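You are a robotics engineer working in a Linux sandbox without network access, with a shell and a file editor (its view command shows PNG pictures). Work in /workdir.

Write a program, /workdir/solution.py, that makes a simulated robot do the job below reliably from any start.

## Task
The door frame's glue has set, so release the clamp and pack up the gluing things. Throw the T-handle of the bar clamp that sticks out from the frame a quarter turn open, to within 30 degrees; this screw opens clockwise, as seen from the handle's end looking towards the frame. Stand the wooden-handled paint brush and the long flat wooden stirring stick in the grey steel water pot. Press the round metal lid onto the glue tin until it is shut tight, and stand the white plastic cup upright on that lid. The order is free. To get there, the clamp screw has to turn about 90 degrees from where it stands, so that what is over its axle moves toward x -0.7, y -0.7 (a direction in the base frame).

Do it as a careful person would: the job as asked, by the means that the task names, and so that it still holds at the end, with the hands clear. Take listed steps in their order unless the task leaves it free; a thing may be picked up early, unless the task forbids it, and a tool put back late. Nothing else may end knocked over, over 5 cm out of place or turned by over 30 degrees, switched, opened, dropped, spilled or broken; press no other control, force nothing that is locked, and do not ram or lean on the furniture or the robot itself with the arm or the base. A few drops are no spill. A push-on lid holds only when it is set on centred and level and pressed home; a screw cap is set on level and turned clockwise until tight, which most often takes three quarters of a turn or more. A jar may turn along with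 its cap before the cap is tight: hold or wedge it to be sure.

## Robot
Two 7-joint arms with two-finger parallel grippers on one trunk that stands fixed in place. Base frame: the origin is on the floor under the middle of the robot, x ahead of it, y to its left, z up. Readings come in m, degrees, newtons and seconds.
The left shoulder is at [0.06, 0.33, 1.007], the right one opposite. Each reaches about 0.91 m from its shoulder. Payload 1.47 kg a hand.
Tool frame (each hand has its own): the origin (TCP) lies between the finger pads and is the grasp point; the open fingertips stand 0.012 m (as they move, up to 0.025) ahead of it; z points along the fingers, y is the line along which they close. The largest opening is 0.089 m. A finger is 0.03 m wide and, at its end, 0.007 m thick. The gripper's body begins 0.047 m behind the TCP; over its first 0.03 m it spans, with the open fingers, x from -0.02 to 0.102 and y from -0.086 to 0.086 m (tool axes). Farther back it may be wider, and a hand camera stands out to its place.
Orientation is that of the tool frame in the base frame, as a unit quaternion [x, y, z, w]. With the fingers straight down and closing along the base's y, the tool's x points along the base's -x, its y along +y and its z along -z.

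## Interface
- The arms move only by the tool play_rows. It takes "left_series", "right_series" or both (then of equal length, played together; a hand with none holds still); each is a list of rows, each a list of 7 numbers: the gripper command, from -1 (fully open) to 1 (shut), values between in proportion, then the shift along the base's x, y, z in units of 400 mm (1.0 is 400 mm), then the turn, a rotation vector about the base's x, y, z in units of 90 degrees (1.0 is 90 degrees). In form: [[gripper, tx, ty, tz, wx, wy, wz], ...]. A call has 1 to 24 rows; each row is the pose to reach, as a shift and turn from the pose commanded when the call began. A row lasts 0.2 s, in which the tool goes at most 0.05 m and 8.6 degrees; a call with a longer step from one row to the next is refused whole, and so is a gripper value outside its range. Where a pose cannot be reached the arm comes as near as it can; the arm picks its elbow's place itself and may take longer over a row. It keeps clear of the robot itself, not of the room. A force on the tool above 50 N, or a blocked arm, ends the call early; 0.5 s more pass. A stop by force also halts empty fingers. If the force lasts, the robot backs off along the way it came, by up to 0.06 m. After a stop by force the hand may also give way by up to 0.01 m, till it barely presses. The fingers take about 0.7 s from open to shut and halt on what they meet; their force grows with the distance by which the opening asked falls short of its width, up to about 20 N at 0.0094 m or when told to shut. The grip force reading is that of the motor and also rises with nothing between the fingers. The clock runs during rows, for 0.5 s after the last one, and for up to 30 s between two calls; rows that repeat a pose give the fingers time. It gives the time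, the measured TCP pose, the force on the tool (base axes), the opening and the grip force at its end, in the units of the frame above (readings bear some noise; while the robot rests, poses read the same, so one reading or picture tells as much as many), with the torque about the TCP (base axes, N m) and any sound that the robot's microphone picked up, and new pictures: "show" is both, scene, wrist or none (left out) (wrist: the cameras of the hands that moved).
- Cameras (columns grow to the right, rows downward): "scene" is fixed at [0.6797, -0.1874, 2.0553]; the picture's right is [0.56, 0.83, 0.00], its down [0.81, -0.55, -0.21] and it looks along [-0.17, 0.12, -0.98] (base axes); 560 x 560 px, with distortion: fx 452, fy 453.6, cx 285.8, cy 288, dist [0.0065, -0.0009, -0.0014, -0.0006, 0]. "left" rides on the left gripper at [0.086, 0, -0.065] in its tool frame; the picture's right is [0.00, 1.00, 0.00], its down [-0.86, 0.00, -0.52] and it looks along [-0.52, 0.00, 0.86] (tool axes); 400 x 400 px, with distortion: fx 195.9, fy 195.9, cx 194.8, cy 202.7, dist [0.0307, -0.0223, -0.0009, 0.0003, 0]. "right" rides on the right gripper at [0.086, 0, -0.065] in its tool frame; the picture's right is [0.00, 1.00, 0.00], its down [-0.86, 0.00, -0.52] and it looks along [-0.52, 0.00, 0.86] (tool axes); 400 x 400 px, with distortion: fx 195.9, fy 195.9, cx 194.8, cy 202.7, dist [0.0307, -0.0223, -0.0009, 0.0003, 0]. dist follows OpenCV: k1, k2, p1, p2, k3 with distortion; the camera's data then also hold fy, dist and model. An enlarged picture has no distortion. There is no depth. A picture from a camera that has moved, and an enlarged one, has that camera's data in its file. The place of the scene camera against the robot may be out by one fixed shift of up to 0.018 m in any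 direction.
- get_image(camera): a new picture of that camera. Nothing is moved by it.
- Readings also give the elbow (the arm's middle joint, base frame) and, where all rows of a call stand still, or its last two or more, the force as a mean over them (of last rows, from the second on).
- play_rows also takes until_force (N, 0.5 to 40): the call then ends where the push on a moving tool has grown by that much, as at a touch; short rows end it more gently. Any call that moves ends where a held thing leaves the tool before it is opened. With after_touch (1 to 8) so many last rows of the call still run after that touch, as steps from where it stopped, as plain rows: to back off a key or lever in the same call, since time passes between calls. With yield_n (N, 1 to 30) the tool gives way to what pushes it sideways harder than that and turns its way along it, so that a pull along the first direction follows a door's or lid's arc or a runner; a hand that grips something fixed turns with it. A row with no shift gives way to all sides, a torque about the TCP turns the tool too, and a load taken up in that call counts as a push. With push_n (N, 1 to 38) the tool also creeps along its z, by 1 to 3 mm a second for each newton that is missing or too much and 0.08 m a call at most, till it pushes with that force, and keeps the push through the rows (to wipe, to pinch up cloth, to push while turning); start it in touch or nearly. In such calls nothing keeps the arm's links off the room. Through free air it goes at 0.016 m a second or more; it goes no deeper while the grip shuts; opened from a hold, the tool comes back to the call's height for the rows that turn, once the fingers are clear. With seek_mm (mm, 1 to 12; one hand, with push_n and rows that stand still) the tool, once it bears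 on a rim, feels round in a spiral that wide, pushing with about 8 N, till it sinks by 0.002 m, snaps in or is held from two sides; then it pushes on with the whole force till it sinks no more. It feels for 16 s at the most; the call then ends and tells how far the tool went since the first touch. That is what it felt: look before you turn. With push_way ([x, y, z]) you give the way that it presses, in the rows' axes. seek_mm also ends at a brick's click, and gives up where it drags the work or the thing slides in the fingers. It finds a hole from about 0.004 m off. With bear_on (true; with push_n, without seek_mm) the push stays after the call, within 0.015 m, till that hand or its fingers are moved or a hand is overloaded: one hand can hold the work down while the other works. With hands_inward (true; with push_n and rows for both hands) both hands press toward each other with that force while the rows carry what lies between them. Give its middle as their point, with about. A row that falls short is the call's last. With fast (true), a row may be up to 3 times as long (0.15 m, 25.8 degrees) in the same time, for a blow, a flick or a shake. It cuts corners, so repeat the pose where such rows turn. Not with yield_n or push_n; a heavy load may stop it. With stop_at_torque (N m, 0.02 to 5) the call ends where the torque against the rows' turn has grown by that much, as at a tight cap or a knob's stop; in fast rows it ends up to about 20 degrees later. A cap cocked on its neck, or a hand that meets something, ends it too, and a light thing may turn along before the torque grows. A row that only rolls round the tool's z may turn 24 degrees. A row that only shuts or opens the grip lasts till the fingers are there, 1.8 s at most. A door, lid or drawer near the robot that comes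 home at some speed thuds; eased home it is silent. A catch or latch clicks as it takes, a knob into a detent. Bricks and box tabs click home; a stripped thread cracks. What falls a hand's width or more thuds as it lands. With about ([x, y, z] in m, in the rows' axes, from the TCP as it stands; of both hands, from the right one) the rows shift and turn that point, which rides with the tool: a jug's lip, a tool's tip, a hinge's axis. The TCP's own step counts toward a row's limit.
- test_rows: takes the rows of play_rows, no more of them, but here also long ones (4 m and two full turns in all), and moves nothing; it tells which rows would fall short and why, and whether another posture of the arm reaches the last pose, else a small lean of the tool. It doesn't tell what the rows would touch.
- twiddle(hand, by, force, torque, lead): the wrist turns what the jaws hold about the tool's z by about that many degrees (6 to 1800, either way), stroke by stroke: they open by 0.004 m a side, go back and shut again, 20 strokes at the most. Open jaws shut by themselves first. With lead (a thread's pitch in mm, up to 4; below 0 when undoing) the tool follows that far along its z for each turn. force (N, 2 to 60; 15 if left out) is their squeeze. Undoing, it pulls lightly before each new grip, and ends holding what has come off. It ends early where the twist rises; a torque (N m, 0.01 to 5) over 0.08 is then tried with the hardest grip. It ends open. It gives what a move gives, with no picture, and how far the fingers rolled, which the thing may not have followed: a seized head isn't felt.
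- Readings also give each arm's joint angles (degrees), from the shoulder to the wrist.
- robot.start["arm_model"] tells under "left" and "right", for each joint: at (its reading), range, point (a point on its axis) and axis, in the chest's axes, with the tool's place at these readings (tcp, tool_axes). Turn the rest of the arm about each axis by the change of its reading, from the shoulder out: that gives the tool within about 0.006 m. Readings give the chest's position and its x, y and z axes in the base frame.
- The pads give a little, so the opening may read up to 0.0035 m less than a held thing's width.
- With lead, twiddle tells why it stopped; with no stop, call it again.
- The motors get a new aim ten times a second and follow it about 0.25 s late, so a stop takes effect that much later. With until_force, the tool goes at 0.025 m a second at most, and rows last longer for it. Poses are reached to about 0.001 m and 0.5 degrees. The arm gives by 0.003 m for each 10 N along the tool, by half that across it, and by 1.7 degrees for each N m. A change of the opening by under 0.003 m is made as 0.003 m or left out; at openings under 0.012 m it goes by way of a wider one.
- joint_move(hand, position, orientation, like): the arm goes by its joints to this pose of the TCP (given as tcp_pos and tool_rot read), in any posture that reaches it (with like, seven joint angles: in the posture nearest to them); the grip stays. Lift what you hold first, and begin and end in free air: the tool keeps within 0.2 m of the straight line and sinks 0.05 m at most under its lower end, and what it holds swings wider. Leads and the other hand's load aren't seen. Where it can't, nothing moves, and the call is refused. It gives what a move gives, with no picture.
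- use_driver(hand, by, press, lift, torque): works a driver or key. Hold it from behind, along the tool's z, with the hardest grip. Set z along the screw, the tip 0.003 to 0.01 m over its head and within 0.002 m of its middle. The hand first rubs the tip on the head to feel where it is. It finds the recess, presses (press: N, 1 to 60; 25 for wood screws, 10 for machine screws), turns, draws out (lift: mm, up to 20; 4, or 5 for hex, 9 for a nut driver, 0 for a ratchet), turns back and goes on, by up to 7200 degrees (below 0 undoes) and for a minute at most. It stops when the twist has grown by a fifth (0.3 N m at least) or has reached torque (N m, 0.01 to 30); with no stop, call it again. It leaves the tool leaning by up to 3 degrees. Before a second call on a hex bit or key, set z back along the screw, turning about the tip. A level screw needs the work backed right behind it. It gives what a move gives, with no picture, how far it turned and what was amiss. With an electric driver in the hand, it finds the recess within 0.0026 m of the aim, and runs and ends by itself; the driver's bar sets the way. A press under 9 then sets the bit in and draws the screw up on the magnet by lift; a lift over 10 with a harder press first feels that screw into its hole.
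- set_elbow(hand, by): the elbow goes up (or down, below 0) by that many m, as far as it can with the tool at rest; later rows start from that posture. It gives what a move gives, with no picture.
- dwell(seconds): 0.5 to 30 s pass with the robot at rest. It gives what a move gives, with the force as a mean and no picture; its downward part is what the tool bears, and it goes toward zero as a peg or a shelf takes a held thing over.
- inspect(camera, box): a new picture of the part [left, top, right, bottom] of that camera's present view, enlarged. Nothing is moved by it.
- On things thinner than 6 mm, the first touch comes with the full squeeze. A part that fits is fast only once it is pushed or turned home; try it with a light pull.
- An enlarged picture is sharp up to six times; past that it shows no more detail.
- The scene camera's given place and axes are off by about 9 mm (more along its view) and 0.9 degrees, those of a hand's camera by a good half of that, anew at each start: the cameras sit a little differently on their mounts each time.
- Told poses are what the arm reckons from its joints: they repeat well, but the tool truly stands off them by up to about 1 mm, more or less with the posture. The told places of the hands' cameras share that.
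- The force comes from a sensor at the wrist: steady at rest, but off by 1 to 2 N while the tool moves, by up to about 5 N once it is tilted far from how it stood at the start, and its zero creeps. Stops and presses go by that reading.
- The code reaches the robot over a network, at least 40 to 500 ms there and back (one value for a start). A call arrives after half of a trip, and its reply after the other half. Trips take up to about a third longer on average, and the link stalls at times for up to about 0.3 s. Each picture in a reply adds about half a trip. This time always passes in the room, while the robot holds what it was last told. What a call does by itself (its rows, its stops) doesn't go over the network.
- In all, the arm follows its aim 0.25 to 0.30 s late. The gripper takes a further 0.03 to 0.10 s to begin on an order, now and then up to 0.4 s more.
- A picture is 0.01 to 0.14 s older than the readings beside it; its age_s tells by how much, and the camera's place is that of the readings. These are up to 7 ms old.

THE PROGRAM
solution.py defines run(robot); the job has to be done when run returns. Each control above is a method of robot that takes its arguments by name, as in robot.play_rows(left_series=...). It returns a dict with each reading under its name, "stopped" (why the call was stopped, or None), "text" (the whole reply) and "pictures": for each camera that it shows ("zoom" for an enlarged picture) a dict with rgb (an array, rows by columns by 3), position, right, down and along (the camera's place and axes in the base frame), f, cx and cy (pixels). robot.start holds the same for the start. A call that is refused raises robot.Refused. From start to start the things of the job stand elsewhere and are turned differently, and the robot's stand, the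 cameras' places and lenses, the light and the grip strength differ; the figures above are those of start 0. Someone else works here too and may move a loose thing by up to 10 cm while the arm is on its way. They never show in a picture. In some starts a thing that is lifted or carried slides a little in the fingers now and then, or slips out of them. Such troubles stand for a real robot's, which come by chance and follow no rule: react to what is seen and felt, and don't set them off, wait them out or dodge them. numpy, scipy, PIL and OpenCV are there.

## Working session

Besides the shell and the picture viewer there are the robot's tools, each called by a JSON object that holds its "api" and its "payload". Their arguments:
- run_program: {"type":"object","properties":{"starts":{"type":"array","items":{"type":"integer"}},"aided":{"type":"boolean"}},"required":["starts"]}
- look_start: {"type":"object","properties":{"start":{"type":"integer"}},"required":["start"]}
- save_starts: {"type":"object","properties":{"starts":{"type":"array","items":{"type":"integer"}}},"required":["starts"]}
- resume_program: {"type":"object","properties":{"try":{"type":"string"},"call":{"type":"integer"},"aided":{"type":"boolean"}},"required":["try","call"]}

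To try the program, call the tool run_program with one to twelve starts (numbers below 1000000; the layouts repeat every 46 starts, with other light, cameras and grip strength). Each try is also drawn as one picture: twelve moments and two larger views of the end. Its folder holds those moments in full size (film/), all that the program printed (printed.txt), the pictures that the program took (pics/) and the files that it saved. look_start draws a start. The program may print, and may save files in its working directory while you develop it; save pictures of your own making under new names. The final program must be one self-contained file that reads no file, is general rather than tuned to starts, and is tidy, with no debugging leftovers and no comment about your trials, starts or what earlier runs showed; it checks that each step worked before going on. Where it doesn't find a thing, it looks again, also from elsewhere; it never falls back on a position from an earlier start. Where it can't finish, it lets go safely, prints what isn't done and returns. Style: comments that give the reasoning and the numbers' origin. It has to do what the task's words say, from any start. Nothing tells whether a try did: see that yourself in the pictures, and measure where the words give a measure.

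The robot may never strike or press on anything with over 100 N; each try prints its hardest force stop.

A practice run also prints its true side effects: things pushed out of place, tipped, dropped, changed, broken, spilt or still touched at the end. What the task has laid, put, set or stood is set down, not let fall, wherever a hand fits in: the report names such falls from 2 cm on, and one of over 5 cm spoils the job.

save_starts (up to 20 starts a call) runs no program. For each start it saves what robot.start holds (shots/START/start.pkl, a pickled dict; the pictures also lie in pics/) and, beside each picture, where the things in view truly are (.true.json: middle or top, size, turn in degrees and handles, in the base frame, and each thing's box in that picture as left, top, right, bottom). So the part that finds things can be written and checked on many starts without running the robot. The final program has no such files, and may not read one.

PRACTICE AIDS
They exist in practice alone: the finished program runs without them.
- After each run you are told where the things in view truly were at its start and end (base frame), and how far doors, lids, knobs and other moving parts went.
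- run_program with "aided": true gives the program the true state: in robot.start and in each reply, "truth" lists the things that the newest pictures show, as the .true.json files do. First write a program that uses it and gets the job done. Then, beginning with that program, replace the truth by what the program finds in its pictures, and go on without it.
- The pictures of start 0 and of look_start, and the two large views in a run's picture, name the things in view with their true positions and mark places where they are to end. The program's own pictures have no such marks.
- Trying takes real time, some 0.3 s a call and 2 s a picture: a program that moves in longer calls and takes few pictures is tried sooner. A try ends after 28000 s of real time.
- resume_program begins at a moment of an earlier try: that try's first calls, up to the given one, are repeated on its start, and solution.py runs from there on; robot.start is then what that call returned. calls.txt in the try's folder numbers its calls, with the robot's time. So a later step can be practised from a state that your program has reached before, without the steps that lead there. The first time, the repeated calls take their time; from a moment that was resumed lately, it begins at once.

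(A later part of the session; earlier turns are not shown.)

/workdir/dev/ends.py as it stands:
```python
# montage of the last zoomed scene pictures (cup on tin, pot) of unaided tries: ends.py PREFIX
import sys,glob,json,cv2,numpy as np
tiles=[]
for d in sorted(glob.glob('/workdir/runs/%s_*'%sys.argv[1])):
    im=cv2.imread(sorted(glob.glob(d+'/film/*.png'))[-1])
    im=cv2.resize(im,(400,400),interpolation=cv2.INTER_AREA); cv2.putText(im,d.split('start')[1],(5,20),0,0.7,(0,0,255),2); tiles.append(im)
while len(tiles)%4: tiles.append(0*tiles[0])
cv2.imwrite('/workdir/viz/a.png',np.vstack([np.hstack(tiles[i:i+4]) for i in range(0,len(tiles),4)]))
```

View /workdir/viz/a.png

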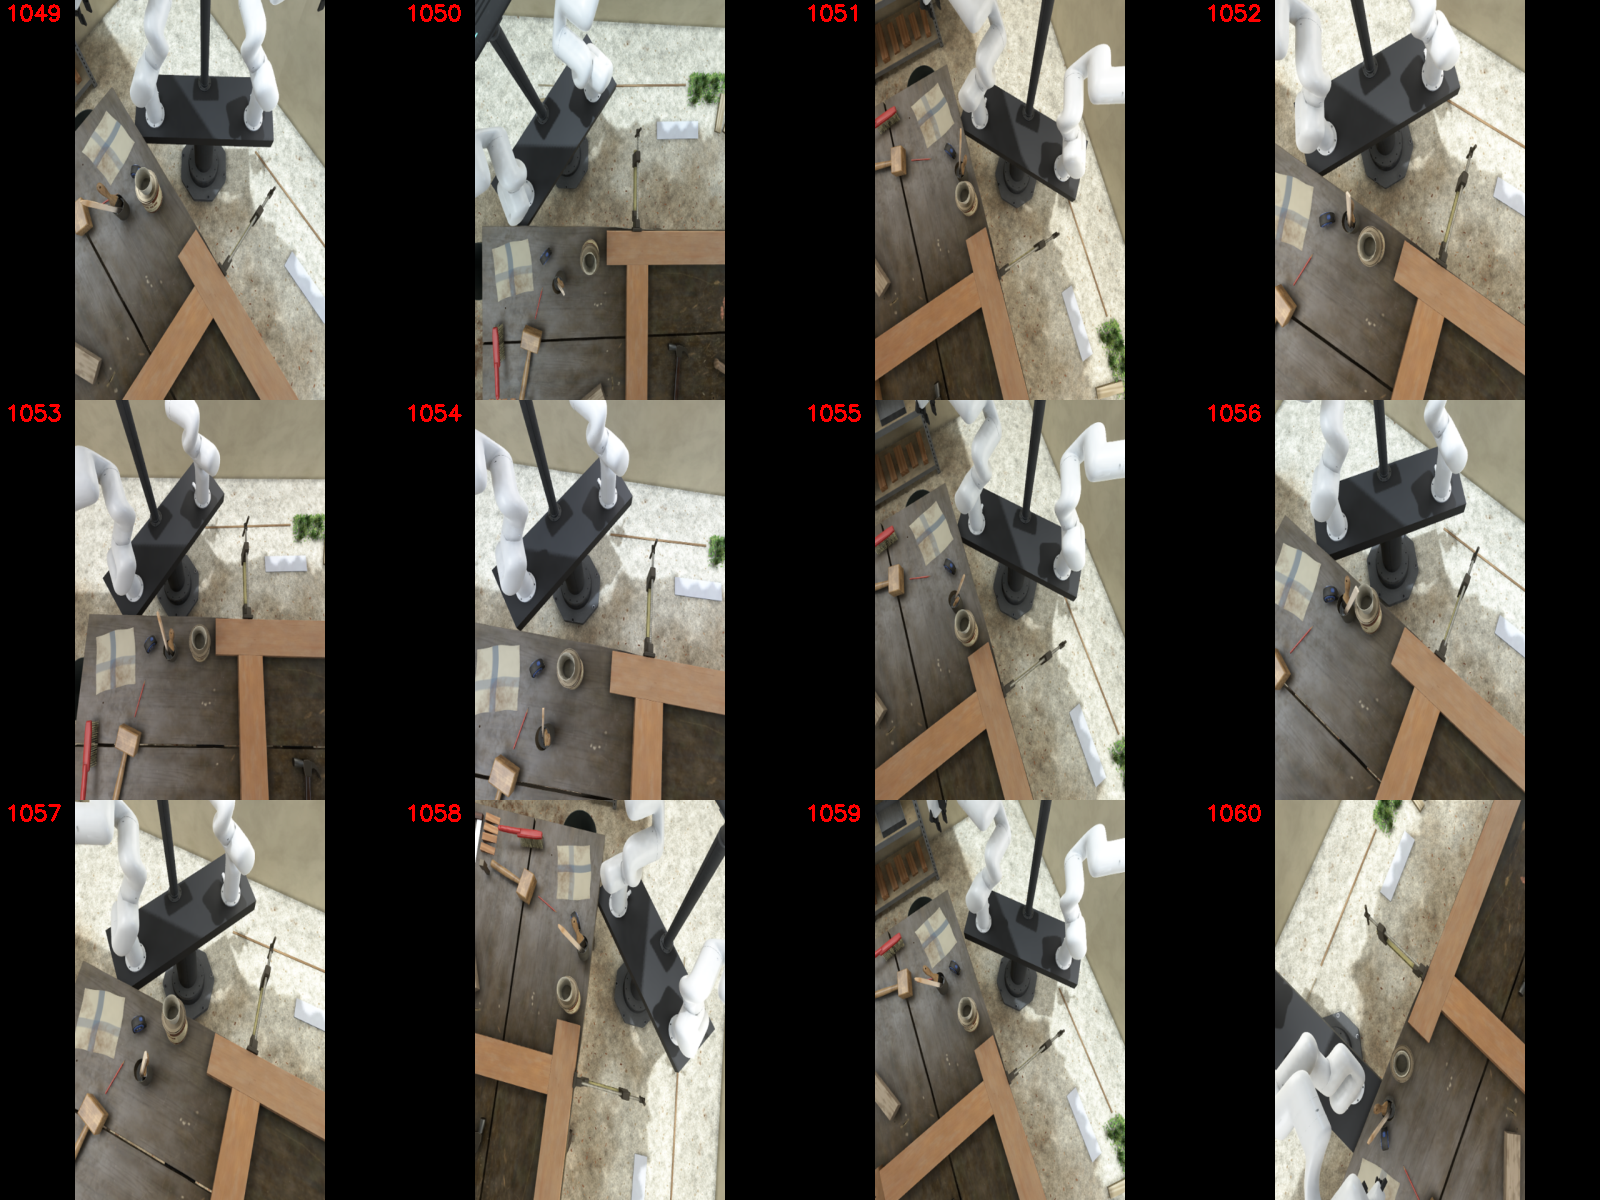

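{"api": "run_program", "payload": {"starts": [1061,1062,1063,1064,1065,1066,1067,1068,1069,1070,1071,1072], "aided": false}}

```text
start 1061: the program ran to its end; ended at 368 s after 278 calls; force stops 0; side effects: none; picture: runs/046_start1061/film.png
truly, at the start (base frame, m): clamp screw middle [0.627, -0.172, 0.824], turned to -0.0 degrees (shut -5400.0, open 1980.0); paint brush middle [0.201, -0.83, 0.808], turned -4.0 degrees; brush water pot middle [0.107, -0.605, 0.847], turned -179.0 degrees; glue tin middle [0.296, -0.54, 0.869], turned 32.0 degrees; stirring stick middle [0.37, -0.8, 0.804], turned 90.0 degrees; glue cup middle [0.494, -0.724, 0.838], turned -114.0 degrees; tin lid middle [0.46, -0.58, 0.847], turned 0.0 degrees
truly, at the end (base frame, m): clamp screw middle [0.627, -0.173, 0.824], turned to 86.8 degrees (shut -5400.0, open 1980.0); paint brush middle [0.088, -0.596, 0.908], turned -25.0 degrees; brush water pot middle [0.107, -0.605, 0.847], turned -179.0 degrees; glue tin middle [0.296, -0.54, 0.869], turned 32.0 degrees; stirring stick middle [0.088, -0.597, 0.948], turned -21.0 degrees; glue cup middle [0.295, -0.54, 0.98], turned -113.0 degrees; tin lid middle [0.296, -0.54, 0.938], turned -21.0 degrees; tape measure middle [0.02, -0.58, 0.833], turned 40.0 degrees; cotton rag middle [-0.198, -0.638, 0.801], its own corners [[-0.297, -0.773, 0.801], [-0.063, -0.729, 0.801], [-0.103, -0.511, 0.801], [-0.336, -0.555, 0.801]], 100% lying open; red pencil middle [-0.033, -0.787, 0.803], turned 70.0 degrees
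truly, parts that move: clamp screw turns from -5400 (shut) to 1980 (open) degrees: -0 at the start, -0 to 86.8 on the way, 86.8 at the end; clamp jaw slides from -60 (shut) to 22 (open) mm: -0 at the start, -0 to 1 on the way, 1 at the end

start 1062: the program ran to its end; ended at 386 s after 316 calls; force stops 0; side effects: none; picture: runs/046_start1062/film.png
truly, at the start (base frame, m): clamp screw middle [0.495, 0.322, 0.824], turned to -0.0 degrees (shut -5400.0, open 1980.0); paint brush middle [0.6, -0.434, 0.808], turned 151.0 degrees; brush water pot middle [0.395, -0.264, 0.847], turned -46.0 degrees; glue tin middle [0.597, -0.221, 0.869], turned 58.0 degrees; stirring stick middle [0.849, -0.404, 0.804], turned 96.0 degrees; glue cup middle [0.802, -0.193, 0.838], turned 131.0 degrees; tin lid middle [0.665, -0.085, 0.847], turned 45.0 degrees; tape measure middle [0.354, -0.396, 0.833], turned 85.0 degrees
truly, at the end (base frame, m): clamp screw middle [0.496, 0.321, 0.824], turned to 90.6 degrees (shut -5400.0, open 1980.0); paint brush middle [0.392, -0.282, 0.913], turned 81.0 degrees; brush water pot middle [0.395, -0.264, 0.847], turned -46.0 degrees; glue tin middle [0.598, -0.221, 0.869], turned 58.0 degrees; stirring stick middle [0.434, -0.284, 0.941], turned -37.0 degrees; glue cup middle [0.598, -0.221, 0.98], turned 131.0 degrees; tin lid middle [0.598, -0.221, 0.938], turned 45.0 degrees
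truly, parts that move: clamp screw turns from -5400 (shut) to 1980 (open) degrees: -0 at the start, -0 to 90.6 on the way, 90.6 at the end; clamp jaw slides from -60 (shut) to 22 (open) mm: -0 at the start, -0 to 1 on the way, 1 at the end

start 1063: the program ran to its end; ended at 417 s after 309 calls; force stops 0; side effects: none; picture: runs/046_start1063/film.png
truly, at the start (base frame, m): clamp screw middle [0.495, 0.251, 0.824], turned to -0.0 degrees (shut -5400.0, open 1980.0); paint brush middle [0.573, -0.431, 0.808], turned 135.0 degrees; brush water pot middle [0.649, -0.379, 0.847], turned -21.0 degrees; glue tin middle [0.534, -0.219, 0.869], turned 128.0 degrees; stirring stick middle [0.781, -0.605, 0.804], turned 77.0 degrees; glue cup middle [0.911, -0.359, 0.838], turned -114.0 degrees; tin lid middle [0.665, -0.156, 0.847], turned 45.0 degrees; tape measure middle [0.354, -0.467, 0.833], turned 85.0 degrees; clamp jaw middle [0.678, 0.066, 0.784], slid to -0.0 (shut -0.06, open 0.022)
truly, at the end (base frame, m): clamp screw middle [0.496, 0.25, 0.824], turned to 88.1 degrees (shut -5400.0, open 1980.0); paint brush middle [0.661, -0.36, 0.908], turned -124.0 degrees; brush water pot middle [0.649, -0.378, 0.847], turned -21.0 degrees; glue tin middle [0.534, -0.218, 0.869], turned 128.0 degrees; stirring stick middle [0.628, -0.345, 0.943], turned 102.0 degrees; glue cup middle [0.534, -0.219, 0.98], turned -114.0 degrees; tin lid middle [0.534, -0.218, 0.938], turned 43.0 degrees
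truly, parts that move: clamp screw turns from -5400 (shut) to 1980 (open) degrees: -0 at the start, -0 to 88.1 on the way, 88.1 at the end; clamp jaw slides from -60 (shut) to 22 (open) mm: -0 at the start, -0 to 1 on the way, 1 at the end
brush: right arm: stopped in row 5 (right hand): the held thing left the tool; the commanded pose is now the measured one

start 1064: the program ran to its end; ended at 437 s after 289 calls; force stops 0; side effects: none; picture: runs/046_start1064/film.png
truly, at the start (base frame, m): clamp screw middle [0.495, 0.322, 0.824], turned to -0.0 degrees (shut -5400.0, open 1980.0); paint brush middle [0.652, -0.297, 0.808], turned -115.0 degrees; brush water pot middle [0.466, -0.373, 0.847], turned 121.0 degrees; glue tin middle [0.537, -0.212, 0.869], turned 45.0 degrees; stirring stick middle [0.861, -0.395, 0.804], turned -69.0 degrees; glue cup middle [0.781, -0.168, 0.838], turned 123.0 degrees; tin lid middle [0.665, -0.085, 0.847], turned 45.0 degrees; tape measure middle [0.354, -0.396, 0.833], turned 85.0 degrees
truly, at the end (base frame, m): clamp screw middle [0.496, 0.321, 0.824], turned to 88.7 degrees (shut -5400.0, open 1980.0); paint brush middle [0.464, -0.352, 0.908], turned -85.0 degrees; brush water pot middle [0.466, -0.373, 0.847], turned 121.0 degrees; glue tin middle [0.537, -0.212, 0.869], turned 45.0 degrees; stirring stick middle [0.463, -0.351, 0.948], turned -83.0 degrees; glue cup middle [0.538, -0.212, 0.98], turned 123.0 degrees; tin lid middle [0.537, -0.212, 0.938], turned 48.0 degrees
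truly, parts that move: clamp screw turns from -5400 (shut) to 1980 (open) degrees: -0 at the start, -0 to 88.7 on the way, 88.7 at the end; clamp jaw slides from -60 (shut) to 22 (open) mm: -0 at the start, -0 to 1 on the way, 1 at the end

start 1065: the program ran to its end; ended at 430 s after 283 calls; force stops 0; side effects: none; picture: runs/046_start1065/film.png
truly, at the start (base frame, m): clamp screw middle [0.495, 0.322, 0.824], turned to -0.0 degrees (shut -5400.0, open 1980.0); paint brush middle [0.638, -0.466, 0.808], turned 126.0 degrees; brush water pot middle [0.501, -0.49, 0.847], turned -42.0 degrees; glue tin middle [0.502, -0.266, 0.869], turned -49.0 degrees; stirring stick middle [0.922, -0.458, 0.804], turned 56.0 degrees; glue cup middle [0.897, -0.286, 0.838], turned -82.0 degrees; tin lid middle [0.665, -0.085, 0.847], turned 45.0 degrees; tape measure middle [0.354, -0.396, 0.833], turned 85.0 degrees; clamp jaw middle [0.678, 0.137, 0.784], slid to -0.0 (shut -0.06, open 0.022)
truly, at the end (base frame, m): clamp screw middle [0.496, 0.321, 0.824], turned to 92.6 degrees (shut -5400.0, open 1980.0); paint brush middle [0.506, -0.471, 0.909], turned -103.0 degrees; brush water pot middle [0.501, -0.49, 0.847], turned -42.0 degrees; glue tin middle [0.501, -0.266, 0.869], turned -49.0 degrees; stirring stick middle [0.542, -0.487, 0.941], turned -156.0 degrees; glue cup middle [0.503, -0.266, 0.98], turned -111.0 degrees; tin lid middle [0.501, -0.266, 0.938], turned 47.0 degrees
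truly, parts that move: clamp screw turns from -5400 (shut) to 1980 (open) degrees: -0 at the start, -0 to 92.6 on the way, 92.6 at the end; clamp jaw slides from -60 (shut) to 22 (open) mm: -0 at the start, -0 to 1 on the way, 1 at the end

start 1066: the program ran to its end; ended at 502 s after 333 calls; force stops 0; side effects: none; picture: runs/046_start1066/film.png
truly, at the start (base frame, m): clamp screw middle [0.495, 0.322, 0.824], turned to -0.0 degrees (shut -5400.0, open 1980.0); paint brush middle [0.573, -0.334, 0.808], turned -137.0 degrees; brush water pot middle [0.413, -0.279, 0.847], turned 172.0 degrees; glue tin middle [0.537, -0.212, 0.869], turned 45.0 degrees; stirring stick middle [0.778, -0.437, 0.804], turned 157.0 degrees; glue cup middle [0.781, -0.263, 0.838], turned 53.0 degrees; tin lid middle [0.665, -0.085, 0.847], turned 45.0 degrees; tape measure middle [0.354, -0.396, 0.833], turned 85.0 degrees
truly, at the end (base frame, m): clamp screw middle [0.496, 0.321, 0.824], turned to 91.1 degrees (shut -5400.0, open 1980.0); paint brush middle [0.402, -0.26, 0.908], turned -60.0 degrees; brush water pot middle [0.413, -0.279, 0.847], turned 172.0 degrees; glue tin middle [0.537, -0.212, 0.869], turned 45.0 degrees; stirring stick middle [0.373, -0.284, 0.943], turned 168.0 degrees; glue cup middle [0.538, -0.212, 0.98], turned 53.0 degrees; tin lid middle [0.537, -0.212, 0.938], turned 46.0 degrees
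truly, parts that move: clamp screw turns from -5400 (shut) to 1980 (open) degrees: -0 at the start, -0 to 91.1 on the way, 91.1 at the end; clamp jaw slides from -60 (shut) to 22 (open) mm: -0 at the start, -0 to 1 on the way, 1 at the end
brush: right arm: stopped in row 6 (right hand): the held thing left the tool; the commanded pose is now the measured one

start 1067: the program ran to its end; ended at 436 s after 313 calls; force stops 0; side effects: none; picture: runs/046_start1067/film.png
truly, at the start (base frame, m): clamp screw middle [0.53, 0.286, 0.824], turned to -0.0 degrees (shut -5400.0, open 1980.0); paint brush middle [0.655, -0.534, 0.808], turned 45.0 degrees; brush water pot middle [0.663, -0.358, 0.847], turned 12.0 degrees; glue tin middle [0.573, -0.248, 0.869], turned 45.0 degrees; stirring stick middle [0.733, -0.551, 0.804], turned -140.0 degrees; glue cup middle [0.848, -0.25, 0.838], turned 55.0 degrees; tin lid middle [0.7, -0.12, 0.847], turned 45.0 degrees; tape measure middle [0.389, -0.431, 0.833], turned 85.0 degrees
truly, at the end (base frame, m): clamp screw middle [0.531, 0.286, 0.824], turned to 87.9 degrees (shut -5400.0, open 1980.0); paint brush middle [0.673, -0.339, 0.908], turned -118.0 degrees; brush water pot middle [0.663, -0.357, 0.847], turned 11.0 degrees; glue tin middle [0.573, -0.248, 0.869], turned 45.0 degrees; stirring stick middle [0.638, -0.326, 0.943], turned 109.0 degrees; glue cup middle [0.573, -0.247, 0.98], turned 55.0 degrees; tin lid middle [0.573, -0.248, 0.938], turned 44.0 degrees
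truly, parts that move: clamp screw turns from -5400 (shut) to 1980 (open) degrees: -0 at the start, -0 to 87.9 on the way, 87.9 at the end; clamp jaw slides from -60 (shut) to 22 (open) mm: -0 at the start, -0 to 1 on the way, 1 at the end
stick: the stick stood on its edge and had to be turned over

start 1068: the program ran to its end; ended at 321 s after 260 calls; force stops 0; side effects: none; picture: runs/046_start1068/film.png
truly, at the start (base frame, m): clamp screw middle [0.577, -0.122, 0.824], turned to -0.0 degrees (shut -5400.0, open 1980.0); paint brush middle [0.098, -0.779, 0.808], turned -167.0 degrees; brush water pot middle [0.162, -0.605, 0.847], turned 149.0 degrees; glue tin middle [0.195, -0.474, 0.869], turned -90.0 degrees; stirring stick middle [0.289, -0.967, 0.804], turned -16.0 degrees; glue cup middle [0.313, -0.809, 0.838], turned 122.0 degrees; tin lid middle [0.41, -0.53, 0.847], turned 0.0 degrees; clamp jaw middle [0.576, -0.383, 0.784], slid to -0.0 (shut -0.06, open 0.022)
truly, at the end (base frame, m): clamp screw middle [0.577, -0.123, 0.824], turned to 90.2 degrees (shut -5400.0, open 1980.0); paint brush middle [0.182, -0.597, 0.908], turned -159.0 degrees; brush water pot middle [0.162, -0.605, 0.847], turned 149.0 degrees; glue tin middle [0.195, -0.474, 0.869], turned -90.0 degrees; stirring stick middle [0.183, -0.6, 0.948], turned -161.0 degrees; glue cup middle [0.196, -0.475, 0.98], turned 122.0 degrees; tin lid middle [0.195, -0.474, 0.938], turned -44.0 degrees; tape measure middle [-0.03, -0.53, 0.833], turned 40.0 degrees; red pencil middle [-0.083, -0.737, 0.803], turned 70.0 degrees; cotton rag middle [-0.248, -0.588, 0.801], its own corners [[-0.347, -0.723, 0.801], [-0.113, -0.679, 0.801], [-0.153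, -0.461, 0.801], [-0.386, -0.505, 0.801]], 100% lying open
truly, parts that move: clamp screw turns from -5400 (shut) to 1980 (open) degrees: -0 at the start, -0 to 90.2 on the way, 90.2 at the end; clamp jaw slides from -60 (shut) to 22 (open) mm: -0 at the start, -0 to 1 on the way, 1 at the end

start 1069: the program ran to its end; ended at 404 s after 275 calls; force stops 0; side effects: none; picture: runs/046_start1069/film.png
truly, at the start (base frame, m): clamp screw middle [0.495, 0.251, 0.824], turned to -0.0 degrees (shut -5400.0, open 1980.0); paint brush middle [0.634, -0.493, 0.808], turned 96.0 degrees; brush water pot middle [0.423, -0.395, 0.847], turned 71.0 degrees; glue tin middle [0.529, -0.323, 0.869], turned -142.0 degrees; stirring stick middle [0.791, -0.422, 0.804], turned -32.0 degrees; glue cup middle [0.884, -0.348, 0.838], turned 57.0 degrees; tin lid middle [0.665, -0.156, 0.847], turned 45.0 degrees; tape measure middle [0.354, -0.467, 0.833], turned 85.0 degrees; clamp jaw middle [0.678, 0.066, 0.784], slid to -0.0 (shut -0.06, open 0.022)
truly, at the end (base frame, m): clamp screw middle [0.496, 0.25, 0.824], turned to 88.8 degrees (shut -5400.0, open 1980.0); paint brush middle [0.425, -0.416, 0.908], turned 97.0 degrees; brush water pot middle [0.423, -0.395, 0.847], turned 71.0 degrees; glue tin middle [0.529, -0.323, 0.869], turned -142.0 degrees; stirring stick middle [0.427, -0.416, 0.948], turned 100.0 degrees; glue cup middle [0.53, -0.323, 0.98], turned 56.0 degrees; tin lid middle [0.529, -0.323, 0.938], turned 43.0 degrees
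truly, parts that move: clamp screw turns from -5400 (shut) to 1980 (open) degrees: -0 at the start, -0 to 88.8 on the way, 88.8 at the end; clamp jaw slides from -60 (shut) to 22 (open) mm: -0 at the start, -0 to 1 on the way, 1 at the end

start 1070: the program ran to its end; ended at 406 s after 295 calls; force stops 0; side effects: none; picture: runs/046_start1070/film.png
truly, at the start (base frame, m): clamp screw middle [0.495, 0.322, 0.824], turned to -0.0 degrees (shut -5400.0, open 1980.0); paint brush middle [0.716, -0.381, 0.808], turned 149.0 degrees; brush water pot middle [0.55, -0.468, 0.847], turned 120.0 degrees; glue tin middle [0.467, -0.236, 0.869], turned -138.0 degrees; stirring stick middle [0.757, -0.304, 0.804], turned 135.0 degrees; glue cup middle [0.79, -0.173, 0.838], turned -39.0 degrees; tin lid middle [0.665, -0.085, 0.847], turned 45.0 degrees; tape measure middle [0.354, -0.396, 0.833], turned 85.0 degrees; clamp jaw middle [0.678, 0.137, 0.784], slid to -0.0 (shut -0.06, open 0.022)
truly, at the end (base frame, m): clamp screw middle [0.496, 0.321, 0.824], turned to 87.9 degrees (shut -5400.0, open 1980.0); paint brush middle [0.544, -0.488, 0.908], turned 73.0 degrees; brush water pot middle [0.55, -0.469, 0.847], turned 120.0 degrees; glue tin middle [0.467, -0.235, 0.869], turned -138.0 degrees; stirring stick middle [0.58, -0.495, 0.944], turned -62.0 degrees; glue cup middle [0.468, -0.236, 0.98], turned -39.0 degrees; tin lid middle [0.467, -0.235, 0.938], turned 45.0 degrees
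truly, parts that move: clamp screw turns from -5400 (shut) to 1980 (open) degrees: -0 at the start, -0 to 87.9 on the way, 87.9 at the end; clamp jaw slides from -60 (shut) to 22 (open) mm: -0 at the start, -0 to 1 on the way, 1 at the end

start 1071: the program ran to its end; ended at 320 s after 260 calls; force stops 0; side effects: none; picture: runs/046_start1071/film.png
truly, at the start (base frame, m): clamp screw middle [0.628, -0.172, 0.824], turned to -0.0 degrees (shut -5400.0, open 1980.0); paint brush middle [0.045, -0.806, 0.808], turned 92.0 degrees; brush water pot middle [0.149, -0.512, 0.847], turned -107.0 degrees; glue tin middle [0.202, -0.65, 0.869], turned -10.0 degrees; stirring stick middle [0.335, -0.917, 0.804], turned -133.0 degrees; glue cup middle [0.48, -0.721, 0.838], turned -24.0 degrees; tin lid middle [0.46, -0.58, 0.847], turned 0.0 degrees
truly, at the end (base frame, m): clamp screw middle [0.628, -0.173, 0.824], turned to 89.9 degrees (shut -5400.0, open 1980.0); paint brush middle [0.129, -0.52, 0.908], turned 22.0 degrees; brush water pot middle [0.149, -0.512, 0.847], turned -107.0 degrees; glue tin middle [0.202, -0.65, 0.869], turned -10.0 degrees; stirring stick middle [0.127, -0.514, 0.948], turned 16.0 degrees; glue cup middle [0.202, -0.65, 0.98], turned -24.0 degrees; tin lid middle [0.202, -0.65, 0.938], turned -41.0 degrees; tape measure middle [0.02, -0.58, 0.833], turned 40.0 degrees; cotton rag middle [-0.198, -0.638, 0.801], its own corners [[-0.297, -0.773, 0.801], [-0.063, -0.729, 0.801], [-0.103, -0.511, 0.801], [-0.336, -0.555, 0.801]], 100% lying open; red pencil middle [-0.033, -0.787, 0.803], turned 70.0 degrees
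truly, parts that move: clamp screw turns from -5400 (shut) to 1980 (open) degrees: -0 at the start, -0 to 89.9 on the way, 89.9 at the end; clamp jaw slides from -60 (shut) to 22 (open) mm: -0 at the start, -0 to 1 on the way, 1 at the end

start 1072: the program ran to its end; ended at 339 s after 272 calls; force stops 0; side effects: none; picture: runs/046_start1072/film.png
truly, at the start (base frame, m): clamp screw middle [0.53, 0.357, 0.824], turned to -0.0 degrees (shut -5400.0, open 1980.0); paint brush middle [0.636, -0.334, 0.808], turned 57.0 degrees; brush water pot middle [0.484, -0.323, 0.847], turned 41.0 degrees; glue tin middle [0.573, -0.177, 0.869], turned 45.0 degrees; stirring stick middle [0.809, -0.306, 0.804], turned -147.0 degrees; glue cup middle [0.812, -0.148, 0.838], turned -140.0 degrees; tin lid middle [0.7, -0.05, 0.847], turned 45.0 degrees; tape measure middle [0.389, -0.361, 0.833], turned 85.0 degrees
truly, at the end (base frame, m): clamp screw middle [0.531, 0.356, 0.824], turned to 88.2 degrees (shut -5400.0, open 1980.0); paint brush middle [0.494, -0.341, 0.91], turned 118.0 degrees; brush water pot middle [0.484, -0.323, 0.847], turned 41.0 degrees; glue tin middle [0.573, -0.177, 0.869], turned 45.0 degrees; stirring stick middle [0.525, -0.314, 0.943], turned 0.0 degrees; glue cup middle [0.575, -0.177, 0.98], turned -141.0 degrees; tin lid middle [0.573, -0.177, 0.938], turned 45.0 degrees
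truly, parts that move: clamp screw turns from -5400 (shut) to 1980 (open) degrees: -0 at the start, -0 to 88.2 on the way, 88.2 at the end; clamp jaw slides from -60 (shut) to 22 (open) mm: -0 at the start, -0 to 1 on the way, 1 at the end
```

```bash
cd /workdir; python3 dev/ends.py 046
```

```text
(no output)
```

View /workdir/viz/a.png

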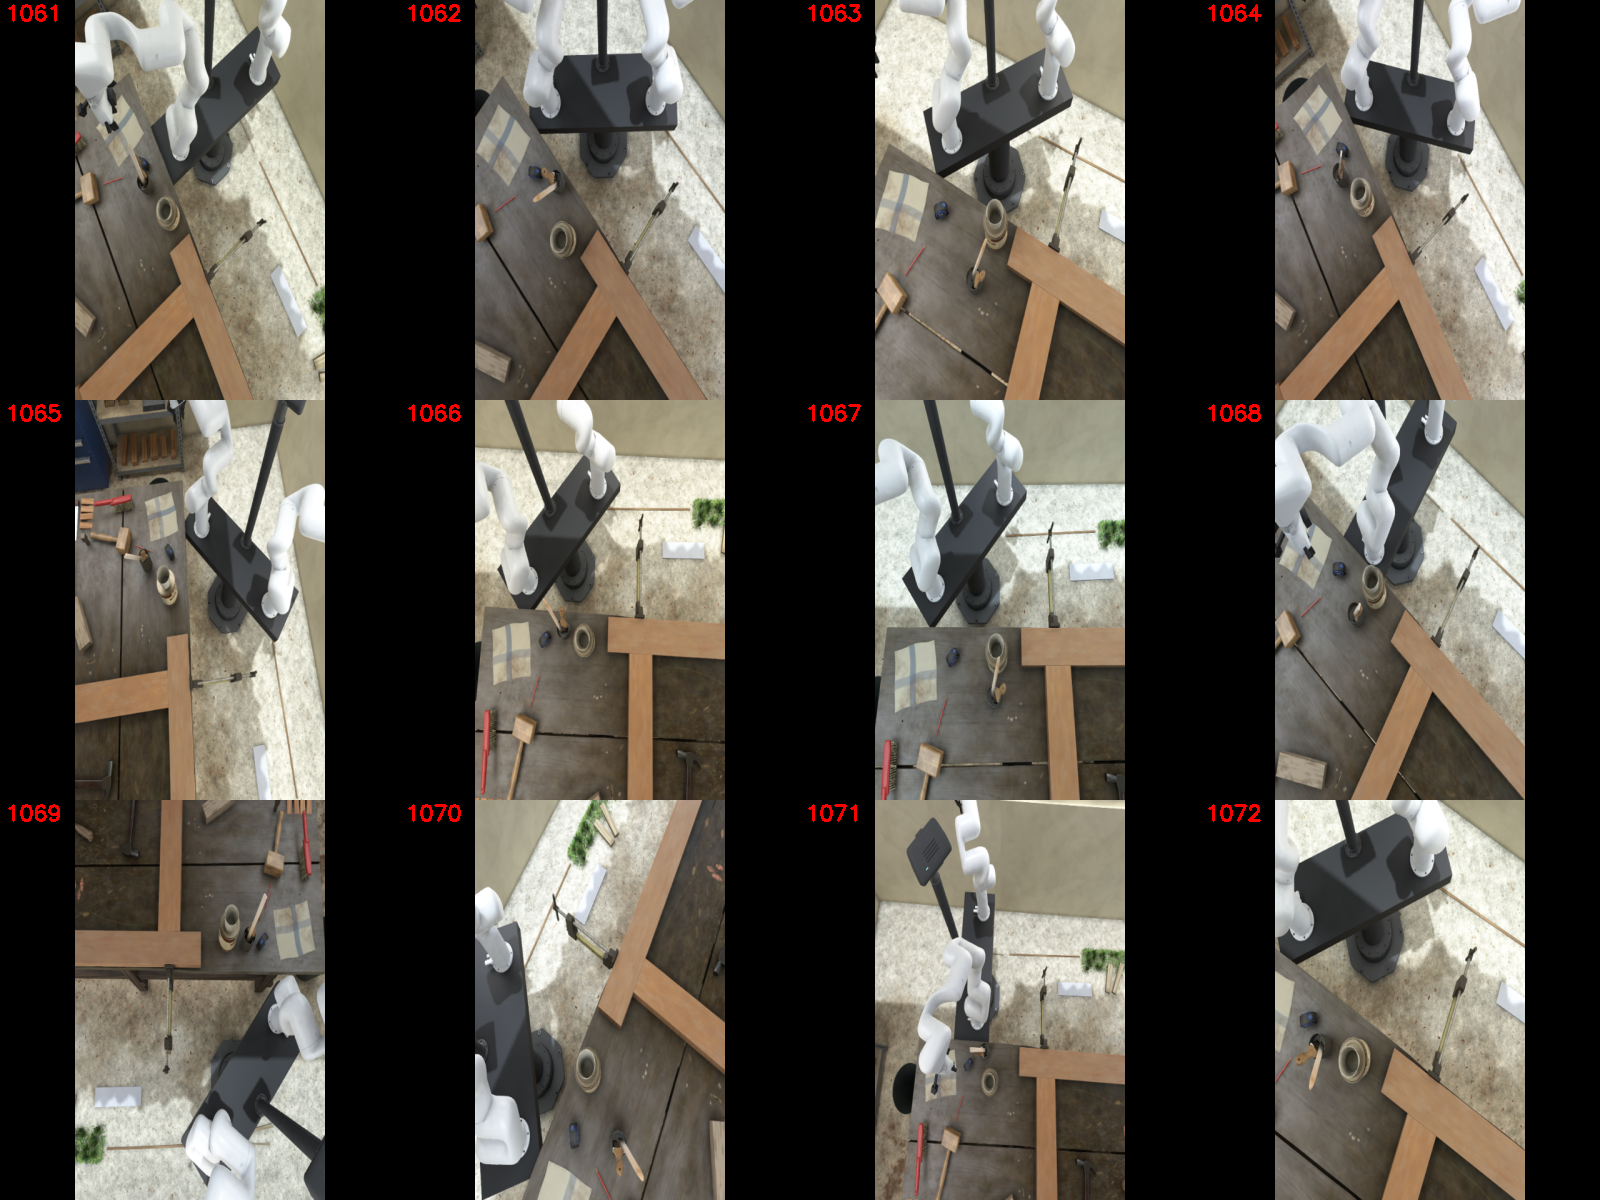

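{"api": "run_program", "payload": {"starts": [1073,1074,1075,1076,1077,1078,1079,1080,1081,1082], "aided": false}}

```text
start 1073: the program ran to its end; ended at 309 s after 277 calls; force stops 0; side effects: none; picture: runs/047_start1073/film.png
truly, at the start (base frame, m): clamp screw middle [0.353, 0.039, 0.824], turned to -0.0 degrees (shut -5400.0, open 1980.0); paint brush middle [0.486, -0.673, 0.808], turned 70.0 degrees; brush water pot middle [0.264, -0.588, 0.847], turned 8.0 degrees; glue tin middle [0.403, -0.475, 0.869], turned 50.0 degrees; stirring stick middle [0.742, -0.712, 0.804], turned -91.0 degrees; glue cup middle [0.639, -0.471, 0.838], turned -175.0 degrees; tin lid middle [0.523, -0.368, 0.847], turned 45.0 degrees; clamp jaw middle [0.537, -0.146, 0.784], slid to -0.0 (shut -0.06, open 0.022); tape measure middle [0.212, -0.679, 0.833], turned 85.0 degrees
truly, at the end (base frame, m): clamp screw middle [0.354, 0.038, 0.824], turned to 87.6 degrees (shut -5400.0, open 1980.0); paint brush middle [0.243, -0.581, 0.908], turned -18.0 degrees; brush water pot middle [0.264, -0.588, 0.847], turned 8.0 degrees; glue tin middle [0.403, -0.475, 0.869], turned 50.0 degrees; stirring stick middle [0.238, -0.621, 0.94], turned 35.0 degrees; glue cup middle [0.403, -0.475, 0.98], turned -175.0 degrees; tin lid middle [0.403, -0.475, 0.938], turned 1.0 degrees; tape measure middle [0.212, -0.679, 0.833], turned 85.0 degrees
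truly, parts that move: clamp screw turns from -5400 (shut) to 1980 (open) degrees: -0 at the start, -0 to 87.6 on the way, 87.6 at the end; clamp jaw slides from -60 (shut) to 22 (open) mm: -0 at the start, -0 to 1 on the way, 1 at the end

start 1074: the program ran to its end; ended at 441 s after 329 calls; force stops 0; side effects: none; picture: runs/047_start1074/film.png
truly, at the start (base frame, m): clamp screw middle [0.53, 0.286, 0.824], turned to -0.0 degrees (shut -5400.0, open 1980.0); paint brush middle [0.676, -0.581, 0.808], turned -88.0 degrees; brush water pot middle [0.463, -0.484, 0.847], turned 126.0 degrees; glue tin middle [0.631, -0.326, 0.869], turned -108.0 degrees; stirring stick middle [0.792, -0.34, 0.804], turned 135.0 degrees; glue cup middle [0.887, -0.339, 0.838], turned 126.0 degrees; tin lid middle [0.7, -0.12, 0.847], turned 45.0 degrees; tape measure middle [0.389, -0.431, 0.833], turned 85.0 degrees
truly, at the end (base frame, m): clamp screw middle [0.531, 0.286, 0.824], turned to 87.5 degrees (shut -5400.0, open 1980.0); paint brush middle [0.457, -0.505, 0.908], turned 75.0 degrees; brush water pot middle [0.463, -0.485, 0.847], turned 126.0 degrees; glue tin middle [0.631, -0.326, 0.869], turned -107.0 degrees; stirring stick middle [0.495, -0.509, 0.944], turned -57.0 degrees; glue cup middle [0.632, -0.327, 0.98], turned 126.0 degrees; tin lid middle [0.631, -0.326, 0.938], turned 47.0 degrees
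truly, parts that move: clamp screw turns from -5400 (shut) to 1980 (open) degrees: -0 at the start, -0 to 87.5 on the way, 87.5 at the end; clamp jaw slides from -60 (shut) to 22 (open) mm: -0 at the start, -0 to 1 on the way, 1 at the end

start 1075: the program ran to its end; ended at 342 s after 289 calls; force stops 0; side effects: none; picture: runs/047_start1075/film.png
truly, at the start (base frame, m): clamp screw middle [0.495, 0.322, 0.824], turned to -0.0 degrees (shut -5400.0, open 1980.0); paint brush middle [0.573, -0.361, 0.808], turned 135.0 degrees; brush water pot middle [0.507, -0.412, 0.847], turned -141.0 degrees; glue tin middle [0.542, -0.163, 0.869], turned 155.0 degrees; stirring stick middle [0.809, -0.488, 0.804], turned 170.0 degrees; glue cup middle [0.887, -0.315, 0.838], turned 127.0 degrees; tin lid middle [0.665, -0.085, 0.847], turned 45.0 degrees; tape measure middle [0.354, -0.396, 0.833], turned 85.0 degrees
truly, at the end (base frame, m): clamp screw middle [0.496, 0.321, 0.824], turned to 89.9 degrees (shut -5400.0, open 1980.0); paint brush middle [0.51, -0.392, 0.909], turned -98.0 degrees; brush water pot middle [0.507, -0.412, 0.847], turned -141.0 degrees; glue tin middle [0.542, -0.163, 0.869], turned 155.0 degrees; stirring stick middle [0.502, -0.393, 0.948], turned 93.0 degrees; glue cup middle [0.542, -0.162, 0.98], turned 127.0 degrees; tin lid middle [0.542, -0.163, 0.938], turned 45.0 degrees
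truly, parts that move: clamp screw turns from -5400 (shut) to 1980 (open) degrees: -0 at the start, -0 to 89.9 on the way, 89.9 at the end; clamp jaw slides from -60 (shut) to 22 (open) mm: -0 at the start, -0 to 1 on the way, 1 at the end

start 1076: the program ran to its end; ended at 331 s after 261 calls; force stops 0; side effects: none; picture: runs/047_start1076/film.png
truly, at the start (base frame, m): clamp screw middle [0.627, -0.122, 0.824], turned to -0.0 degrees (shut -5400.0, open 1980.0); paint brush middle [0.093, -0.714, 0.808], turned -55.0 degrees; brush water pot middle [0.149, -0.484, 0.847], turned 107.0 degrees; glue tin middle [0.28, -0.53, 0.869], turned 0.0 degrees; stirring stick middle [0.302, -0.945, 0.804], turned 171.0 degrees; glue cup middle [0.452, -0.814, 0.838], turned -22.0 degrees; tin lid middle [0.46, -0.53, 0.847], turned 0.0 degrees; clamp jaw middle [0.626, -0.383, 0.784], slid to -0.0 (shut -0.06, open 0.022)
truly, at the end (base frame, m): clamp screw middle [0.627, -0.123, 0.824], turned to 88.4 degrees (shut -5400.0, open 1980.0); paint brush middle [0.153, -0.463, 0.908], turned -100.0 degrees; brush water pot middle [0.149, -0.484, 0.847], turned 106.0 degrees; glue tin middle [0.28, -0.53, 0.869], turned 0.0 degrees; stirring stick middle [0.115, -0.462, 0.943], turned 128.0 degrees; glue cup middle [0.279, -0.53, 0.98], turned -22.0 degrees; tin lid middle [0.28, -0.53, 0.938], turned -21.0 degrees; tape measure middle [0.02, -0.53, 0.833], turned 40.0 degrees; red pencil middle [-0.033, -0.737, 0.803], turned 70.0 degrees; cotton rag middle [-0.198, -0.588, 0.801], its own corners [[-0.297, -0.723, 0.801], [-0.063, -0.679, 0.801], [-0.103, -0.461, 0.801], [-0.336, -0.505, 0.801]], 100% lying open
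truly, parts that move: clamp screw turns from -5400 (shut) to 1980 (open) degrees: -0 at the start, -0 to 88.4 on the way, 88.4 at the end; clamp jaw slides from -60 (shut) to 22 (open) mm: -0 at the start, -0 to 1 on the way, 1 at the end

start 1077: the program ran to its end; ended at 331 s after 279 calls; force stops 0; side effects: none; picture: runs/047_start1077/film.png
truly, at the start (base frame, m): clamp screw middle [0.495, 0.322, 0.824], turned to -0.0 degrees (shut -5400.0, open 1980.0); paint brush middle [0.682, -0.556, 0.808], turned -152.0 degrees; brush water pot middle [0.514, -0.472, 0.847], turned 157.0 degrees; glue tin middle [0.455, -0.221, 0.869], turned 117.0 degrees; stirring stick middle [0.774, -0.333, 0.804], turned 121.0 degrees; glue cup middle [0.909, -0.299, 0.838], turned -174.0 degrees; tin lid middle [0.665, -0.085, 0.847], turned 45.0 degrees; tape measure middle [0.354, -0.396, 0.833], turned 85.0 degrees
truly, at the end (base frame, m): clamp screw middle [0.496, 0.321, 0.824], turned to 89.7 degrees (shut -5400.0, open 1980.0); paint brush middle [0.503, -0.487, 0.913], turned 55.0 degrees; brush water pot middle [0.514, -0.472, 0.847], turned 158.0 degrees; glue tin middle [0.455, -0.221, 0.869], turned 117.0 degrees; stirring stick middle [0.535, -0.508, 0.942], turned -77.0 degrees; glue cup middle [0.456, -0.222, 0.98], turned 153.0 degrees; tin lid middle [0.455, -0.221, 0.938], turned 44.0 degrees
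truly, parts that move: clamp screw turns from -5400 (shut) to 1980 (open) degrees: -0 at the start, -0 to 89.7 on the way, 89.7 at the end; clamp jaw slides from -60 (shut) to 22 (open) mm: -0 at the start, -0 to 1 on the way, 1 at the end

start 1078: the program ran to its end; ended at 370 s after 338 calls; force stops 0; side effects: none; picture: runs/047_start1078/film.png
truly, at the start (base frame, m): clamp screw middle [0.495, 0.322, 0.824], turned to -0.0 degrees (shut -5400.0, open 1980.0); paint brush middle [0.625, -0.414, 0.808], turned 172.0 degrees; brush water pot middle [0.407, -0.303, 0.847], turned -6.0 degrees; glue tin middle [0.544, -0.189, 0.869], turned -137.0 degrees; stirring stick middle [0.757, -0.304, 0.804], turned 135.0 degrees; glue cup middle [0.848, -0.28, 0.838], turned -2.0 degrees; tin lid middle [0.665, -0.085, 0.847], turned 45.0 degrees; tape measure middle [0.354, -0.396, 0.833], turned 85.0 degrees
truly, at the end (base frame, m): clamp screw middle [0.496, 0.321, 0.824], turned to 88.7 degrees (shut -5400.0, open 1980.0); paint brush middle [0.409, -0.324, 0.908], turned 97.0 degrees; brush water pot middle [0.407, -0.303, 0.847], turned -6.0 degrees; glue tin middle [0.544, -0.189, 0.869], turned -136.0 degrees; stirring stick middle [0.866, -0.124, 0.853], turned 147.0 degrees; glue cup middle [0.544, -0.187, 0.98], turned -2.0 degrees; tin lid middle [0.544, -0.189, 0.938], turned 44.0 degrees; wooden mallet middle [0.587, -0.799, 0.83], turned 120.0 degrees; red pencil middle [0.463, -0.58, 0.803], turned 115.0 degrees; tape measure middle [0.354, -0.396, 0.833], turned 85.0 degrees
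truly, parts that move: clamp screw turns from -5400 (shut) to 1980 (open) degrees: -0 at the start, -0 to 88.7 on the way, 88.7 at the end; clamp jaw slides from -60 (shut) to 22 (open) mm: -0 at the start, -0 to 1 on the way, 1 at the end
stick: right arm: stopped in row 22 (right hand): the held thing left the tool; the commanded pose is now the measured one
Not done: stand the stick in the pot.

start 1079: the program ran to its end; ended at 354 s after 267 calls; force stops 0; side effects: none; picture: runs/047_start1079/film.png
truly, at the start (base frame, m): clamp screw middle [0.495, 0.322, 0.824], turned to -0.0 degrees (shut -5400.0, open 1980.0); paint brush middle [0.6, -0.424, 0.808], turned -126.0 degrees; brush water pot middle [0.442, -0.275, 0.847], turned 48.0 degrees; glue tin middle [0.577, -0.221, 0.869], turned -131.0 degrees; stirring stick middle [0.798, -0.377, 0.804], turned -149.0 degrees; glue cup middle [0.749, -0.207, 0.838], turned 84.0 degrees; tin lid middle [0.665, -0.085, 0.847], turned 45.0 degrees; tape measure middle [0.354, -0.396, 0.833], turned 85.0 degrees
truly, at the end (base frame, m): clamp screw middle [0.496, 0.321, 0.824], turned to 90.0 degrees (shut -5400.0, open 1980.0); paint brush middle [0.43, -0.257, 0.908], turned -56.0 degrees; brush water pot middle [0.442, -0.275, 0.847], turned 48.0 degrees; glue tin middle [0.577, -0.221, 0.869], turned -131.0 degrees; stirring stick middle [0.402, -0.283, 0.943], turned 172.0 degrees; glue cup middle [0.576, -0.221, 0.98], turned 88.0 degrees; tin lid middle [0.577, -0.221, 0.938], turned 46.0 degrees
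truly, parts that move: clamp screw turns from -5400 (shut) to 1980 (open) degrees: -0 at the start, -0 to 90 on the way, 90 at the end; clamp jaw slides from -60 (shut) to 22 (open) mm: -0 at the start, -0 to 1 on the way, 1 at the end

start 1080: the program ran to its end; ended at 444 s after 353 calls; force stops 0; side effects: none; picture: runs/047_start1080/film.png
truly, at the start (base frame, m): clamp screw middle [0.53, 0.286, 0.824], turned to -0.0 degrees (shut -5400.0, open 1980.0); paint brush middle [0.763, -0.449, 0.808], turned 145.0 degrees; brush water pot middle [0.535, -0.501, 0.847], turned 44.0 degrees; glue tin middle [0.501, -0.296, 0.869], turned 166.0 degrees; stirring stick middle [0.764, -0.298, 0.804], turned -41.0 degrees; glue cup middle [0.897, -0.304, 0.838], turned -117.0 degrees; tin lid middle [0.7, -0.12, 0.847], turned 45.0 degrees; tape measure middle [0.389, -0.431, 0.833], turned 85.0 degrees
truly, at the end (base frame, m): clamp screw middle [0.531, 0.286, 0.824], turned to 88.2 degrees (shut -5400.0, open 1980.0); paint brush middle [0.526, -0.52, 0.908], turned 65.0 degrees; brush water pot middle [0.535, -0.502, 0.847], turned 44.0 degrees; glue tin middle [0.502, -0.296, 0.869], turned 166.0 degrees; stirring stick middle [0.566, -0.531, 0.94], turned 120.0 degrees; glue cup middle [0.503, -0.296, 0.98], turned -146.0 degrees; tin lid middle [0.502, -0.296, 0.938], turned 46.0 degrees
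truly, parts that move: clamp screw turns from -5400 (shut) to 1980 (open) degrees: -0 at the start, -0 to 88.2 on the way, 88.2 at the end; clamp jaw slides from -60 (shut) to 22 (open) mm: -0 at the start, -0 to 1 on the way, 1 at the end
brush: the hand touched something too early
brush: the hand touched something too early

start 1081: the program ran to its end; ended at 407 s after 273 calls; force stops 0; side effects: none; picture: runs/047_start1081/film.png
truly, at the start (base frame, m): clamp screw middle [0.53, 0.286, 0.824], turned to -0.0 degrees (shut -5400.0, open 1980.0); paint brush middle [0.592, -0.488, 0.808], turned 140.0 degrees; brush water pot middle [0.467, -0.354, 0.847], turned 45.0 degrees; glue tin middle [0.544, -0.253, 0.869], turned 23.0 degrees; stirring stick middle [0.812, -0.55, 0.804], turned 123.0 degrees; glue cup middle [0.87, -0.281, 0.838], turned 152.0 degrees; tin lid middle [0.7, -0.12, 0.847], turned 45.0 degrees; tape measure middle [0.389, -0.431, 0.833], turned 85.0 degrees
truly, at the end (base frame, m): clamp screw middle [0.531, 0.286, 0.824], turned to 88.8 degrees (shut -5400.0, open 1980.0); paint brush middle [0.463, -0.333, 0.908], turned -80.0 degrees; brush water pot middle [0.467, -0.353, 0.847], turned 45.0 degrees; glue tin middle [0.544, -0.253, 0.869], turned 23.0 degrees; stirring stick middle [0.428, -0.343, 0.944], turned 144.0 degrees; glue cup middle [0.545, -0.251, 0.98], turned 153.0 degrees; tin lid middle [0.544, -0.253, 0.938], turned 41.0 degrees
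truly, parts that move: clamp screw turns from -5400 (shut) to 1980 (open) degrees: -0 at the start, -0 to 88.8 on the way, 88.8 at the end; clamp jaw slides from -60 (shut) to 22 (open) mm: -0 at the start, -0 to 1 on the way, 1 at the end

start 1082: the program ran to its end; ended at 465 s after 312 calls; force stops 0; side effects: none; picture: runs/047_start1082/film.png
truly, at the start (base frame, m): clamp screw middle [0.46, 0.286, 0.824], turned to -0.0 degrees (shut -5400.0, open 1980.0); paint brush middle [0.537, -0.396, 0.808], turned 135.0 degrees; brush water pot middle [0.472, -0.504, 0.847], turned 173.0 degrees; glue tin middle [0.502, -0.248, 0.869], turned 45.0 degrees; stirring stick middle [0.733, -0.343, 0.804], turned 152.0 degrees; glue cup middle [0.843, -0.293, 0.838], turned -135.0 degrees; tin lid middle [0.629, -0.12, 0.847], turned 45.0 degrees; tape measure middle [0.318, -0.431, 0.833], turned 85.0 degrees
truly, at the end (base frame, m): clamp screw middle [0.46, 0.286, 0.824], turned to 86.5 degrees (shut -5400.0, open 1980.0); paint brush middle [0.464, -0.524, 0.908], turned 70.0 degrees; brush water pot middle [0.472, -0.504, 0.847], turned 173.0 degrees; glue tin middle [0.502, -0.248, 0.869], turned 45.0 degrees; stirring stick middle [0.46, -0.522, 0.948], turned 62.0 degrees; glue cup middle [0.503, -0.249, 0.98], turned -135.0 degrees; tin lid middle [0.502, -0.248, 0.938], turned 47.0 degrees; cotton rag middle [0.204, -0.627, 0.801], its own corners [[0.231, -0.792, 0.801], [0.364, -0.595, 0.801], [0.182, -0.469, 0.801], [0.049, -0.666, 0.801]], 100% lying open
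truly, parts that move: clamp screw turns from -5400 (shut) to 1980 (open) degrees: -0 at the start, -0 to 86.5 on the way, 86.5 at the end; clamp jaw slides from -60 (shut) to 22 (open) mm: -0 at the start, -0 to 1 on the way, 1 at the end
```

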